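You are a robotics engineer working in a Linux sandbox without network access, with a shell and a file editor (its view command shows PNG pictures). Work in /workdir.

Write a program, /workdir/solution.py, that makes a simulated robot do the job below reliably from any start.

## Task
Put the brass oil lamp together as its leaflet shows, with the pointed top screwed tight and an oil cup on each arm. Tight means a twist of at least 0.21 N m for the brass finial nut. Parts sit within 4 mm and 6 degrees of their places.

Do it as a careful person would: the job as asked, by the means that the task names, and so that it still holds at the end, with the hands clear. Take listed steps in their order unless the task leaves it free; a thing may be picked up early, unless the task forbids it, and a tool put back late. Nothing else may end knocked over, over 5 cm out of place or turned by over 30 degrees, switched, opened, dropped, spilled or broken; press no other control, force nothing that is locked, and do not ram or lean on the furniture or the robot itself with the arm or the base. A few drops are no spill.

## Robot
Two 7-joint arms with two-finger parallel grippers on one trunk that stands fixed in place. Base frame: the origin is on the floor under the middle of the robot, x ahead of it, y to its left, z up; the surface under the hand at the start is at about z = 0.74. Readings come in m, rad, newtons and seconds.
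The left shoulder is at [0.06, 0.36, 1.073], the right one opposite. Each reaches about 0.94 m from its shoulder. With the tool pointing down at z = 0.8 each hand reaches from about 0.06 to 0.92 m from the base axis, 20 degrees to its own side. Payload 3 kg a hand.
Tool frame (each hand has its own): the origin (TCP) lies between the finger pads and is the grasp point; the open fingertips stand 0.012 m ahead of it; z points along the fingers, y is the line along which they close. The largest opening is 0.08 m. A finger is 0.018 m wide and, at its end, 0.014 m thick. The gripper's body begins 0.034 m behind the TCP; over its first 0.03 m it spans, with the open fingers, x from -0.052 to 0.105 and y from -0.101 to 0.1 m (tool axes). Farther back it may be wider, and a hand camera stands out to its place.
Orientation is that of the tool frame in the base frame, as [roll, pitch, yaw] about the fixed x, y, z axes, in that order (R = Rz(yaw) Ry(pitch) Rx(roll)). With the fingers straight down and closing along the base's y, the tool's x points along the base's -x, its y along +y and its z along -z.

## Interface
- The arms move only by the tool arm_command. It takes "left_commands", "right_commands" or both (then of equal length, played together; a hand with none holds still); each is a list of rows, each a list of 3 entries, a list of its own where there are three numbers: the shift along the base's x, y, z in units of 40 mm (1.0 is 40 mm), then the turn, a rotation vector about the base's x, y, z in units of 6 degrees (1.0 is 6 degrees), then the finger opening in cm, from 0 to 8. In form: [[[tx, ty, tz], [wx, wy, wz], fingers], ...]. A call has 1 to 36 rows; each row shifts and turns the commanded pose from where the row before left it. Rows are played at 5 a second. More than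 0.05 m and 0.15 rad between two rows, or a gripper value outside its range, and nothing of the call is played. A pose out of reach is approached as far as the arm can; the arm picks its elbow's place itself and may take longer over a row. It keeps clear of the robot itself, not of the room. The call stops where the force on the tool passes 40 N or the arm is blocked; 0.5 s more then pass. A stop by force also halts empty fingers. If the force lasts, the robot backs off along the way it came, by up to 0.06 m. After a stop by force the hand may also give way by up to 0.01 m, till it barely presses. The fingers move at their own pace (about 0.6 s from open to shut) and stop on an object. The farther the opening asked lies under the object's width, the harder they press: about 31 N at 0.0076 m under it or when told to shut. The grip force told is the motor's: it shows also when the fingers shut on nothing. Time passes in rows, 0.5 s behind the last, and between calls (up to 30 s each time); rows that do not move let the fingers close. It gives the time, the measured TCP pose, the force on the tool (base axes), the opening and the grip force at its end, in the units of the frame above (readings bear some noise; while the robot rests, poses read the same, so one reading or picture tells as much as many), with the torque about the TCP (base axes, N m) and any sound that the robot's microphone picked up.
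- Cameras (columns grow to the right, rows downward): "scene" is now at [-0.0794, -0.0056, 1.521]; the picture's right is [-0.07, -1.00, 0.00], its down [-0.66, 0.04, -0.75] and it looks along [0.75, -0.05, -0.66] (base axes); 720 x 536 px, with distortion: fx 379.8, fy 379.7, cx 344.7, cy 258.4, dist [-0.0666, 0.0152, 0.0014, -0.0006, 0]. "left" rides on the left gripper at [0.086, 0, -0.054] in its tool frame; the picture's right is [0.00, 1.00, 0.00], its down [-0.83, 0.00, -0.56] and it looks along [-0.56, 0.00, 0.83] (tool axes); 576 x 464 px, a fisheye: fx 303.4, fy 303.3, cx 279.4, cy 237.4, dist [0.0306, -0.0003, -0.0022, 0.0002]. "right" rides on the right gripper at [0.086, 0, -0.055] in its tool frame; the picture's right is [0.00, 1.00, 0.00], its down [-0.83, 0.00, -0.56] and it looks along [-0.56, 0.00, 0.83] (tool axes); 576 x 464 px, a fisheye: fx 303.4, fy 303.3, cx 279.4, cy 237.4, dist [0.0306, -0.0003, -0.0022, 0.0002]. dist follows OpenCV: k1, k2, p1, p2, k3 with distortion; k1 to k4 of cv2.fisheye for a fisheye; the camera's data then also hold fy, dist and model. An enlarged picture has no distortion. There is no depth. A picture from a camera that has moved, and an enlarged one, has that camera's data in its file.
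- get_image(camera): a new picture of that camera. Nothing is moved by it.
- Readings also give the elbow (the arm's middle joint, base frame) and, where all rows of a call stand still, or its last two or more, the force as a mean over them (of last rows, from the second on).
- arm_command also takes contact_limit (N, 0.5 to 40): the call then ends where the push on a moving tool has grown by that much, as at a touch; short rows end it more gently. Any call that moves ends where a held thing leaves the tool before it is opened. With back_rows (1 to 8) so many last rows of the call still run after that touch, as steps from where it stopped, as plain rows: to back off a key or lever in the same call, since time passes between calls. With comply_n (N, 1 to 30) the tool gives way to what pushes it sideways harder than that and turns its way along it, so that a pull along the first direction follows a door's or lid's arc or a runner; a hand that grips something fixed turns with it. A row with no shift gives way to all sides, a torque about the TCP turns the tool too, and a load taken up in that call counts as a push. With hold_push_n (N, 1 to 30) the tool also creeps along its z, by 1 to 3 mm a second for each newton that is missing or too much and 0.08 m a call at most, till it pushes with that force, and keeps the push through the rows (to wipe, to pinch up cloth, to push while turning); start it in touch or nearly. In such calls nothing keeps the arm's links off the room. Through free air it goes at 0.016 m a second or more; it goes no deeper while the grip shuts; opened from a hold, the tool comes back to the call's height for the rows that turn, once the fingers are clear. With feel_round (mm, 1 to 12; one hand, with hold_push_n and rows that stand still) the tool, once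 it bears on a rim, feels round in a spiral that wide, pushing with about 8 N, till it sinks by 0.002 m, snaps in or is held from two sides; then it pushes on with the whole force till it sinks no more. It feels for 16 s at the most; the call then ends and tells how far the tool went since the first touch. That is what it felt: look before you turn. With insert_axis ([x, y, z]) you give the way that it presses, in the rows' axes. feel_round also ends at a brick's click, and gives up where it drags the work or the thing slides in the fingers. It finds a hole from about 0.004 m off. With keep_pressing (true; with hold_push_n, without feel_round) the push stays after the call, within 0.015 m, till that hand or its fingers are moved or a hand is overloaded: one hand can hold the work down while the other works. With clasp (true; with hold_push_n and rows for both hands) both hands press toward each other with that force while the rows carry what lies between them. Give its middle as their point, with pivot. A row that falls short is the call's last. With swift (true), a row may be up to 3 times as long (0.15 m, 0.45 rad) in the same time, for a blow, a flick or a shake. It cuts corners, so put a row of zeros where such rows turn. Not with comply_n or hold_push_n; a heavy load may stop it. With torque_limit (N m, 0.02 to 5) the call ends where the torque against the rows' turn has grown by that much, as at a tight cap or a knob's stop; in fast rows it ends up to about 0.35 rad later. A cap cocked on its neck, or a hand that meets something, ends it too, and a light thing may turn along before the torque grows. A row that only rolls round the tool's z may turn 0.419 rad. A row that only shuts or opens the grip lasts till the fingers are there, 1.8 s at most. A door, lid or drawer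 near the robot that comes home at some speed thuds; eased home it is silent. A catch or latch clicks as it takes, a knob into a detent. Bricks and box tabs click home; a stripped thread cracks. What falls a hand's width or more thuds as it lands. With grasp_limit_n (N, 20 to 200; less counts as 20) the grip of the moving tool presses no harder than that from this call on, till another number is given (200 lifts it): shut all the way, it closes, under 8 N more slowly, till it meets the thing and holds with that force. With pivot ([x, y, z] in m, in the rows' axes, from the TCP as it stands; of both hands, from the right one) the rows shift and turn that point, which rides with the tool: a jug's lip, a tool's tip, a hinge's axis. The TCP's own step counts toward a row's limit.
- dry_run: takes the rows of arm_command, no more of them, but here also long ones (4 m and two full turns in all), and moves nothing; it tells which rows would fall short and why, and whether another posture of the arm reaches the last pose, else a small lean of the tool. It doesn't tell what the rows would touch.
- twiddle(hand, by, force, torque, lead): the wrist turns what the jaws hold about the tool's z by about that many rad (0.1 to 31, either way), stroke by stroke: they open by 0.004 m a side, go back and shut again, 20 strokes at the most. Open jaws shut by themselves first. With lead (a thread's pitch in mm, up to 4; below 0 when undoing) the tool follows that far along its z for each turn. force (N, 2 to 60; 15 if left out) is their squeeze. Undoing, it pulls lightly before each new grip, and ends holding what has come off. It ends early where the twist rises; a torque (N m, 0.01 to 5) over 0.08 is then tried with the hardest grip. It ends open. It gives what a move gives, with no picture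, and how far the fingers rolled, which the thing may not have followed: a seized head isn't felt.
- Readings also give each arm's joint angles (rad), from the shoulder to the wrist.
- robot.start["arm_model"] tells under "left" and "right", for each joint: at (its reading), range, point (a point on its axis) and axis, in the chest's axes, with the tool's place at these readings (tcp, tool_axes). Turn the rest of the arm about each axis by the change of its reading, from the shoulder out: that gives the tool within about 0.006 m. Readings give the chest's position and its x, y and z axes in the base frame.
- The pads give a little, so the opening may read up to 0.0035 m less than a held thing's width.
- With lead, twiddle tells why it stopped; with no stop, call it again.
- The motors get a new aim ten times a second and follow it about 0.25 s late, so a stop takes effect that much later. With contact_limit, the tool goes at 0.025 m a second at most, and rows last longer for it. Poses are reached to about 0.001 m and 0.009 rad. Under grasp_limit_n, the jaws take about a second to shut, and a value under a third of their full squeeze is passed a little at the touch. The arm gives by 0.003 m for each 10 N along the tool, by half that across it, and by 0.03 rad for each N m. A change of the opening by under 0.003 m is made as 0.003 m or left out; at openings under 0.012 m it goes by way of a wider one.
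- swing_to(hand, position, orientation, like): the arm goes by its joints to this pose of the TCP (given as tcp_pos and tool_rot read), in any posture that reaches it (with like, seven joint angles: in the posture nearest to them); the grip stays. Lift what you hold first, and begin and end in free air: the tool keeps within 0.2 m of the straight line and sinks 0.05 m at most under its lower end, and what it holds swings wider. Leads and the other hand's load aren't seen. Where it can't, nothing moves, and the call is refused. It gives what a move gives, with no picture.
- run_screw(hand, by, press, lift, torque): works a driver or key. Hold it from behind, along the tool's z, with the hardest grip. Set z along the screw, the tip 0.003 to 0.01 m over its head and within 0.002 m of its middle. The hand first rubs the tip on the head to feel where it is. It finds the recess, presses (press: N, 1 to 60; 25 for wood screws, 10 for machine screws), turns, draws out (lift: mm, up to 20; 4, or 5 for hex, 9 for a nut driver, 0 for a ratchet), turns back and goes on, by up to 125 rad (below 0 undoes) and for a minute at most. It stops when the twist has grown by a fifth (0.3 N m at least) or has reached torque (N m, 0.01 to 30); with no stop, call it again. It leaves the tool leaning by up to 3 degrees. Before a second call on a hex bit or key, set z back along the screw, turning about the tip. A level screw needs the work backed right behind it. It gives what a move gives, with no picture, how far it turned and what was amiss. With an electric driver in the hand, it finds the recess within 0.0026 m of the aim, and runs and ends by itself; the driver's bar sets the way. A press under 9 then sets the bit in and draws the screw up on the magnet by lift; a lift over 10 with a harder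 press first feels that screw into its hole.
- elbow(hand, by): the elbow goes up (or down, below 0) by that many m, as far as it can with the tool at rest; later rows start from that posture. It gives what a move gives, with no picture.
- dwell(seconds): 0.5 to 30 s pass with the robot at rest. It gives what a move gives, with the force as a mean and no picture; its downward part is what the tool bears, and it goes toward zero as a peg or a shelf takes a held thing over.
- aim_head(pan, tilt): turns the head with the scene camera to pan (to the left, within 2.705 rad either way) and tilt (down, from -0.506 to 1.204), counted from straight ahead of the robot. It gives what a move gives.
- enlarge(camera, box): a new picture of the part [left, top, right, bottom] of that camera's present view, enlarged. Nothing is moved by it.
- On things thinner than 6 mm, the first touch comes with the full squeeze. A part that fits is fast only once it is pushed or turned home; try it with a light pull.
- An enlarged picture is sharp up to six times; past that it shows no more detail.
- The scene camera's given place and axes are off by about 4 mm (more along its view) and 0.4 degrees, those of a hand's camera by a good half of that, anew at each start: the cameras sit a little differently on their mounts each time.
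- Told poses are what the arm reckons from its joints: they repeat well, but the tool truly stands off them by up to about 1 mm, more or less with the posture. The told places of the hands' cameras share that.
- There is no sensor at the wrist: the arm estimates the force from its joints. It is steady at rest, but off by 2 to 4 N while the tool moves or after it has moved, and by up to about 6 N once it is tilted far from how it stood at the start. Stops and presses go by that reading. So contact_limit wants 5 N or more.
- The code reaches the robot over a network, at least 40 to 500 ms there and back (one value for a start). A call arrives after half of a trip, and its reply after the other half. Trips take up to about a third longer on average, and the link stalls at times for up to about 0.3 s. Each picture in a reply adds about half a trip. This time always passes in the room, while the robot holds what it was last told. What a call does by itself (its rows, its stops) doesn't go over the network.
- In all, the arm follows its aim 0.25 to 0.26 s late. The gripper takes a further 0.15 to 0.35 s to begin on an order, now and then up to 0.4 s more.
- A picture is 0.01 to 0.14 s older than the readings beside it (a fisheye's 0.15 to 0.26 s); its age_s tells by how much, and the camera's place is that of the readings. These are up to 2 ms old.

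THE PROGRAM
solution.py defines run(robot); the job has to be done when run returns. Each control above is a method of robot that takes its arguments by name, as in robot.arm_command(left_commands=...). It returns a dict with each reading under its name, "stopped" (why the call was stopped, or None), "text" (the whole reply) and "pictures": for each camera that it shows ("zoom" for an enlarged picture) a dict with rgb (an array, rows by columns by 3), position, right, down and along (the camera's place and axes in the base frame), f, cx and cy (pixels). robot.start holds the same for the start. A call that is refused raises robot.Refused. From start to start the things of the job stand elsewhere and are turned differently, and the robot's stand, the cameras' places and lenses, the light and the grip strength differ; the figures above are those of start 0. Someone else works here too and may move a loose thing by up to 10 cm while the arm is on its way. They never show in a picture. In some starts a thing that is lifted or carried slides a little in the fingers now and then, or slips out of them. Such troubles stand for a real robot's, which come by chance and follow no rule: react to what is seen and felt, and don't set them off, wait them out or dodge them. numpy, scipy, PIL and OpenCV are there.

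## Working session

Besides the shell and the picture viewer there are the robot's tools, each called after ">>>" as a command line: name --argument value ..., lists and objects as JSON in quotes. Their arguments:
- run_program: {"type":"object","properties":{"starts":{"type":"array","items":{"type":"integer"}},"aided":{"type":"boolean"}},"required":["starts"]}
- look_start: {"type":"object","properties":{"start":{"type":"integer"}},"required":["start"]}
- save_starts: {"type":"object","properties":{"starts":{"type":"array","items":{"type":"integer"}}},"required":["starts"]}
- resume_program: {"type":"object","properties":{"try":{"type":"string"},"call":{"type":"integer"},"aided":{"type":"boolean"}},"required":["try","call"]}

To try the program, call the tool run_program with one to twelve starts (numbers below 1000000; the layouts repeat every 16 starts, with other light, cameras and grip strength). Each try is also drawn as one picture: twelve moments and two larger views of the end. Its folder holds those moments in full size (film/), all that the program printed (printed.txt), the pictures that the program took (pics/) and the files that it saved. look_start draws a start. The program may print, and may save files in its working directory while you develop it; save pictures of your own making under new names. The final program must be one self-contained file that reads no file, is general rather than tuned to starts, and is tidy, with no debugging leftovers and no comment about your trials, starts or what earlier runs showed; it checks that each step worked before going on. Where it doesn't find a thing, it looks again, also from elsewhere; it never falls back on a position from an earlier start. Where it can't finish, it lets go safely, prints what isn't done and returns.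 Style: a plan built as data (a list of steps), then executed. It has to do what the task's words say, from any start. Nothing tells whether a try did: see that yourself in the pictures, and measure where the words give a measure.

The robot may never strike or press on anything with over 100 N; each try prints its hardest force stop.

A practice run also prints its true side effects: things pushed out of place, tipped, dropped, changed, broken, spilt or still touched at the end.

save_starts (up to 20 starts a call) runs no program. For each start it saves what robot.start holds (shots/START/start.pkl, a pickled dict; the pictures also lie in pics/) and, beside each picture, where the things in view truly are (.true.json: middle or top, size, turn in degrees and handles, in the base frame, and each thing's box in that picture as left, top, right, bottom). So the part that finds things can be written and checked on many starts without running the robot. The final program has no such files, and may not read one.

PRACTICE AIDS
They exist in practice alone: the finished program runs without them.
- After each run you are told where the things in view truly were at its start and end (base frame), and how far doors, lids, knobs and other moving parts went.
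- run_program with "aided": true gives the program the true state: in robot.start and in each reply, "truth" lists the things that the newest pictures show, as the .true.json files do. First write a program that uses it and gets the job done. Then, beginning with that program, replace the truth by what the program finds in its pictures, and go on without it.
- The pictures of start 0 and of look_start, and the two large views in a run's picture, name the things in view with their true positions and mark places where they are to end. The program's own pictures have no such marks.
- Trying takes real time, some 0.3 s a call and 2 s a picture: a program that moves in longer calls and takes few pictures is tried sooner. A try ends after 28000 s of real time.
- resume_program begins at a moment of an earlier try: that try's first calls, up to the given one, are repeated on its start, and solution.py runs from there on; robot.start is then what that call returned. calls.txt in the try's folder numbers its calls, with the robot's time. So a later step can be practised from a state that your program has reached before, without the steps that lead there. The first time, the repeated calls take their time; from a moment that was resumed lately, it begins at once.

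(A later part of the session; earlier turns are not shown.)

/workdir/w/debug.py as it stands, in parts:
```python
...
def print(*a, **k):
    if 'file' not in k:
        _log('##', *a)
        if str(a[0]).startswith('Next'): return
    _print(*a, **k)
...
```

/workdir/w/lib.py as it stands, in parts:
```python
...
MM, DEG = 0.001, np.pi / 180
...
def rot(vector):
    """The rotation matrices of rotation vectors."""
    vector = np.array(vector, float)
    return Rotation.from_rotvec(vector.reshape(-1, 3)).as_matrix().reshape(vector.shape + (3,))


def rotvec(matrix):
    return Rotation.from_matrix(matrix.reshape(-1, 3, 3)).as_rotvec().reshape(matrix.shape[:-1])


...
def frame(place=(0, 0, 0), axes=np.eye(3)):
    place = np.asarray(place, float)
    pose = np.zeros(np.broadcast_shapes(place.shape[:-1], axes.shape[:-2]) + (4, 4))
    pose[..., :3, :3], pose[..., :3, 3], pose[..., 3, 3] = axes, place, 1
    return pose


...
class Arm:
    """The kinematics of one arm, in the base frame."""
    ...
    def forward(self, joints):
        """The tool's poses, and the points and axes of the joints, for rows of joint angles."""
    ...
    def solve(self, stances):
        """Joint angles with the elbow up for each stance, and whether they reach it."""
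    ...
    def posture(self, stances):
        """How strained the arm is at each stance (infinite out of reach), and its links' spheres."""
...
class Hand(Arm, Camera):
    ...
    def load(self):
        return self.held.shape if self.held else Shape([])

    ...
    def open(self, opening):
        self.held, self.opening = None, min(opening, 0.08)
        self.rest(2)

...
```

```bash
cd /workdir; cat > w/t6.py <<'E'
import sys,pickle; sys.path.insert(0,'/workdir/w')
from lib import *
np.set_printoptions(suppress=True,precision=2,linewidth=200)
s=pickle.load(open('/workdir/runs/034_start5010/start.pkl','rb'))
A=Arm(s['arm_model']['right'],frame(s["chest position"], rot(rotvec(np.transpose(s["chest axes"])))))
print(A.limits.T); print(A.points); print(A.axes); print(A.home)
for st in [(0.402,-0.0104,0.8262,60,24),(0.4163,0.0127,0.767,60,24),(0.4375,0.0259,0.8152,60,24),(0.5669,-0.046,0.9145,53,24),(0.48,-0.21,0.945,22,15)]:
    st=np.array(st)*[1,1,1,DEG,DEG]
    q,ok=A.solve(st[None]); t,p,a=A.forward(q); print(q,ok,A.posture(st[None])[0],'elbow',p[0,3],'ax5.ax7',np.degrees(np.arccos(a[0,4]@a[0,6])))
E
python3 w/t6.py; grep -h " q \[" runs/0[23]*/log.txt | sed 's/.* q \[//; s/\]//' | awk '{print $6}' | sort -n | uniq -c | head -20; cat w/src/70_choices.py
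```

```text
[[-2.86 -1.73 -2.86  0.1  -2.86 -0.58 -3.65]
 [ 2.86  1.73  2.86  3.04  2.86  3.12  2.08]]
[[ 0.06 -0.36  1.07]
 [ 0.06 -0.36  1.07]
 [ 0.05 -0.36  1.39]
 [ 0.13 -0.35  1.39]
 [ 0.47 -0.29  1.2 ]
 [ 0.47 -0.29  1.2 ]
 [ 0.56 -0.27  1.1 ]]
[[ 0.    0.    1.  ]
 [-0.1   0.99  0.  ]
 [-0.03 -0.    1.  ]
 [-0.18  0.98 -0.  ]
 [ 0.74  0.13 -0.65]
 [-0.18  0.98 -0.  ]
 [ 0.   -0.   -1.  ]]
[ 0.1  -0.04  0.08  2.32  0.    0.86  0.18]
[[ 0.33  0.35  0.42  2.65 -0.02 -0.22 -0.34]] [ True] [0.03] elbow [ 0.22 -0.27  1.34] ax5.ax7 12.649366742903315
[[ 0.58  0.56  0.13  2.5  -0.25 -0.31 -0.11]] [ True] [0.25] elbow [ 0.25 -0.22  1.3 ] ax5.ax7 17.855704651777046
[[ 0.44  0.45  0.3   2.48 -0.1  -0.16 -0.26]] [ True] [0.01] elbow [ 0.24 -0.25  1.32] ax5.ax7 9.168016527205989
[[ 0.49  0.26  0.09  2.29  0.54  0.22 -0.86]] [ True] [0.27] elbow [ 0.2  -0.28  1.36] ax5.ax7 12.807378362049755
[[ 0.34 -0.18  0.    2.73  0.03  0.33 -0.07]] [ True] [0.14] elbow [ 0.08 -0.35  1.4 ] ax5.ax7 18.747949561095883
      6 -0.6
      2 -0.5
      4 -0.4
     10 -0.3
     59 -0.2
     39 -0.1
     14 -0.
     25 0.
     70 0.1
     63 0.2
     99 0.3
     89 0.4
     92 0.5
     98 0.6
     60 0.7
     77 0.8
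     78 0.9
     84 1.
    442 1.1
    169 1.2

# ------------------------------------------------------------------ choosing grasps and places

YAWS = np.arange(0, 360, 15)[:, None] * DEG
GRASP_TILTS = np.r_[-48:33:8, 36] * DEG
PLACING_TILTS = np.arange(-24, 57, 8) * DEG
SIDE_TILT = 54 * DEG        # from this tilt on, the rod passes the hand by
DEEPEST = 32 * MM           # otherwise the pads go this far below the rod's tip at most
SPARE_OPENING = 20 * MM
HOVER = 13 * MM             # how far above the rod or a socket a part is lined up
WAIST = 114 * MM            # drawn at this height, the lamp slides and does not tip
WAIST_OPENING = 65 * MM
EASY_REACH = 0.74           # from the shoulder, measured level


def in_hand(thing, tool):
    """A part's pose in the tool frame; of two like ends, the one toward the hand counts as its top."""
    pose = inverse(tool) @ thing.pose
    upended = pose @ frame(Z * thing.kind.height, about(X, np.pi))
    return upended if thing.kind.reversible and pose[2, 2] > 0 else pose


@dataclass
class Grasp:
    hand: Hand
    thing: Thing
    stance: np.ndarray
    opening: float
    cost: float

    @property
    def upright_tilt(self):
        return upright_tilt(in_hand(self.thing, tool_at(self.stance)))


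def cheapest(stances, costs, purpose):
    if not np.isfinite(costs).any():
        raise Setback(f"the hand finds no stance to {purpose}")
    return stances.reshape(-1, 5)[np.argmin(costs)]


def rated(hand, room, thing, stances, opening, extra=0, halo=4 * MM):
    """Those of some stances at which the open hand can come down round a part, as grasps.
    What seems to stand within a halo round the part is taken for the part or its shadow."""
    obstacles = room.obstacles(thing, keep=lambda points: thing.shape.distance(points) > halo)
    costs = hand.cost([stances, backed_off(stances)], obstacles, opening).max(0) + extra
    for failed in room.mishaps:
        costs += 8 * (length(wrap(stances - failed) * [20, 20, 20, 1, 0.3]) < 35 * DEG)
    fingers, surface = hand_shape(opening), thing.shape.surface
    return [Grasp(hand, thing, stance, opening, cost)
            for stance, cost in zip(stances.reshape(-1, 5), costs.ravel())
            if np.isfinite(cost)
            and fingers.distance(carry(inverse(tool_at(stance)), surface)).min() > -MM]


def grasps(hand, room, thing):
    """The ways in which a hand can take a part across its axis."""
    kind, axis = thing.kind, thing.pose[:3, 2]
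    height, width = (kind.grip_z, kind.width) if axis[2] > 0.75 else (kind.lying_grip_z, 2 * kind.radius)
    yaws, tilts = YAWS, GRASP_TILTS
    if kind.symmetry:
        yaws = np.arctan2(thing.pose[1, 0], thing.pose[0, 0]) + np.arange(0, 360, 36)[:, None] * DEG
    elif abs(axis[2]) < 0.95:
        yaws = np.arctan2(axis[1], axis[0]) + np.array([[0], [np.pi]])
        tilts = np.arange(-48, 41, 3) * DEG
    point = carry(thing.pose, Z * height)
    point[2] = max(point[2], TABLE_Z + max(15 * MM, height * thing.upright))
    if kind is COLLAR and thing.upright:
        # On its taper only the pads' lowest corners bear, so these go abreast of the axis.
        lead = (kind.grip_z - kind.bearing_z) * np.sin(45 * DEG - tilts) * (tilts > 20 * DEG)
        point = point + lead[:, None] * spun(X, yaws)
    return rated(hand, room, thing, stances_at(point, yaws, tilts), width + SPARE_OPENING)


def fingertip_grasps(hand, room, thing):
    """Ways to pinch a far or hemmed-in part by its free side, or to set the shut fingers on a wide
    one's near edge, so as to slide it to where it can be taken properly."""
    kind, point, axis = thing.kind, thing.middle, thing.pose[:3, 2]
    heading, opening, halo = hand.bearing(point), min(2 * kind.radius + 0.035, 0.075), 4 * MM
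    way = -spun(X, heading)
    if hand.distance(point) < EASY_REACH + 0.04:
        ways = spun(X, YAWS[:, 0])
        way, halo = ways[np.argmax(room.elbow_room(point + 0.04 * ways, without=thing))], 10 * MM
    if abs(axis[2]) < 0.95:
        heading = np.arctan2(axis[1], axis[0])
    height, short = max(15 * MM, kind.grip_z * thing.upright), np.arange(0, 19, 2)[:, None, None] * MM
    if 2 * kind.radius > opening:
        edge = min(thing.shape.surface, key=hand.distance)
        point, way, opening, height = edge + 12 * MM * unit(point - edge), Z, 0.0, 15 * MM
    stances = stances_at(np.r_[point[:2], TABLE_Z + height] + short[..., None] * way,
                         heading + YAWS[::2], np.array([-46, -24, 0, 16, 30, 34, 38]) * DEG)
    return rated(hand, room, thing, stances, opening, short / (2 * MM), halo)


def girths(kind, heights):
    """The lamp's largest radius from some heights upward, by the time that a part is wanted."""
    lamp = Lamp(frame(Z * (TABLE_Z + 0.015)))
    lamp.stack, lamp.cups = STACK[:(STACK + [CUP]).index(kind)], range(len(SOCKETS) * (kind is CUP))
    points = combined(lamp.things).surface
    points = points[np.argsort(-points[:, 2])]
    return np.interp(-heights, -points[:, 2], np.maximum.accumulate(length(points[:, :2])), left=-1)


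def clearances(hand, options, retreat, places):
    """For each of a hand's grasps of a part, the room that a lamp at each place would leave it."""
    stances = np.array([[grasp.stance, backed_off(grasp.stance, retreat)] for grasp in options])
    corners = hand_shape(options[0].opening).surface
    outline = np.vstack([corners * [1, share, 1] for share in (0, 0.5, 1)])
    links = hand.posture(stances.reshape(-1, 5))[1].reshape(len(options), 2, -1, 3)
    centres = np.concatenate([links, carry(tool_at(stances), outline)], 2).reshape(len(options), -1, 3)
    radii = np.tile(np.r_[hand.LINK_RADII + 0.01, np.full(len(outline), 2 * MM)], 2)
    needed = radii + girths(options[0].thing.kind, centres[..., 2] - radii)
    return [np.min(cdist(places[:, :2], points[:, :2]) - need, 1)
            for points, need in zip(centres, needed)]


def hindrance(hands, room, thing, places):
    """By how much a lamp at these places would stand in the way of the hands that take a part."""
    bare, least = copy(room), np.full(len(places), 0.15)
    bare.lamp = None
    for ways, retreat, trouble in ((grasps, 0.07, 0), (fingertip_grasps, 0.1, 0.01)):
        options = {hand: ways(hand, bare, thing) for hand in hands}
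        for hand in filter(options.get, hands):
            for grasp, space in zip(options[hand], clearances(hand, options[hand], retreat, places)):
                backward = thing.upright * ramp(grasp.stance[4], 10 * DEG, -30 * DEG)
                least = np.minimum(least, np.maximum(0.025 - space, 0) + trouble
                                   + 0.001 * grasp.cost + 0.02 * backward)
        if any(options.values()):
            break
    return least


def needs_swivel(kind):
    return kind in SEATS and SEATS[kind][2, 3] + kind.grip_z < ROD.height - DEEPEST - 0.02


def descents(hand, room, kind, yaws):
    """Side stances that bring a part down the rod to its seat or short of it, and their costs."""
    short = np.array([0, 4, 9, 16, 25, 40, 60])[:, None, None] * MM
    stances = stances_at(carry(room.lamp.part(kind).pose, Z * kind.grip_z) + short[..., None] * Z,
                         yaws, SIDE_TILT)
    obstacles = room.obstacles(keep=lambda points: length((points - room.lamp.place)[:, :2]) > 0.035)
    costs = hand.cost([stances, backed_off(stances)], obstacles, kind.width + SPARE_OPENING).max(0)
    return stances, costs + np.sqrt(short / MM)


def rod_places(hand, room, kind, tilts):
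    """The stances from which a part can be put onto the rod, by yaw and tilt, and their costs."""
    lamp, opening = room.lamp, kind.width + SPARE_OPENING
    above = stances_at(lamp.tip + Z * (HOVER + kind.grip_z), YAWS, tilts)
    obstacles = room.obstacles(keep=lambda points: length((points - lamp.place)[:, :2]) > 0.035)
    costs = hand.cost([above, at_height(above, lamp.tip[2] - 0.02)], obstacles, opening).max(0)
    if needs_swivel(kind):
        costs += descents(hand, room, kind, YAWS)[1].min(0) + np.abs(tilts - 36 * DEG) / (7 * DEG)
        costs = np.where(tilts > -DEG, costs, np.inf)
    else:
        costs += np.abs(tilts - (8 if kind is FINIAL else 16) * DEG) / (20 * DEG)
    return above, np.where(tilts < 46 * DEG, costs, np.inf)


def socket_places(hand, room, kind, tilts):
    """The stances from which a cup can be put into a free socket, and their costs."""
    stances, costs = [], []
    for socket in set(range(len(SOCKETS))) - room.lamp.cups:
        seat = room.lamp.cup(socket).pose[:3, 3]
        seated = stances_at(seat + Z * kind.grip_z, YAWS, tilts)
        obstacles = room.obstacles(keep=lambda points: (length(points - seat) > 0.05)
                                   | (points[:, 2] > seat[2] + 0.015))
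        stances.append(moved(seated, Z * (HOVER + 11 * MM)))
        at_work, withdrawn, coming = hand.cost(
            [seated, backed_off(seated), backed_off(stances[-1], 0.02)], obstacles, kind.width + 0.012)
        # Sockets far from both shoulders come first: cups beside them would leave no room to lean.
        can_wait = 8 * ramp(hand.distance(seat * [[1, 1, 1], [1, -1, 1]]).min(), 0.79, 0.77)
        costs.append(np.maximum(at_work, coming) + np.minimum(withdrawn, 12) / 3 + can_wait)
    return np.array(stances), np.array(costs)


def lamp_grips(hand, room, shift):
    """Side stances in which a hand can draw the lamp over the table, and their costs."""
    stances = stances_at(room.lamp.place + Z * WAIST, YAWS, np.array([60, 66, 72, -72]) * DEG)
    ends = moved(stances, shift)
    taking = hand.cost([stances, backed_off(stances)], room.obstacles(), WAIST_OPENING)
    drawing = hand.cost([moved(stances, shift / 2), ends, backed_off(ends)],
                        room.obstacles(lamp=False), WAIST_OPENING)
    return stances, taking.max(0) + drawing.max(0)


def table_places(hand, room, taker):
    """Stances that put the held part down for a taker, as upright as can be, and their costs."""
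    held = hand.held
    space = room.elbow_room(room.spots) - held.kind.radius
    unease = (8 * ramp(space, 0.09, 0.01) ** 2 + 30 * np.maximum(hand.distance(room.spots) - 0.68, 0)
              + 80 * np.maximum(taker.distance(room.spots) - EASY_REACH, 0)
              + 8 * length(room.spots[:, :2] - [0.64, 0]) + 3 * room.brink(room.spots)
              + 2 * room.near_lamp(room.spots) + 8 * ramp(length(room.spots - room.lamp.goal), 0.2, 0.1))
    chosen = np.argsort(unease)[:72:12]

    tilts = np.arange(-51, 43, 3) * DEG
    tilts[np.abs(tilts - upright_tilt(held.pose)) < 1.5 * DEG] = upright_tilt(held.pose)
    tools = tool_at(stances_at(np.zeros(3), YAWS[::2], tilts))
    axes = (tools @ held.pose)[..., :3, 2]
    lean = np.arccos(np.clip(axes[..., 2], -1, 1))
    # A part that cannot be stood up at once is laid down with its top toward the robot.
    attitude = np.where(lean < 30 * DEG, lean / (4 * DEG),
                        np.where(np.abs(lean - 103 * DEG) < 4 * DEG, 24 + 4 * axes[..., 0], np.inf))
    height = np.maximum(-carry(tools, held.shape.surface)[..., 2].min(-1), 15 * MM)
    usable = np.isfinite(attitude)
    stances = stances_at(room.spots[chosen, None, None] + height[..., None] * Z, YAWS[::2], tilts)
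    stances = stances[:, usable]
    costs = hand.cost([stances, backed_off(stances), moved(stances, Z * 0.04)], room.obstacles(),
                      hand.gap + 2 * SPARE_OPENING, hand.load).max(0)
    return stances, costs + attitude[usable] + unease[chosen, None]
```

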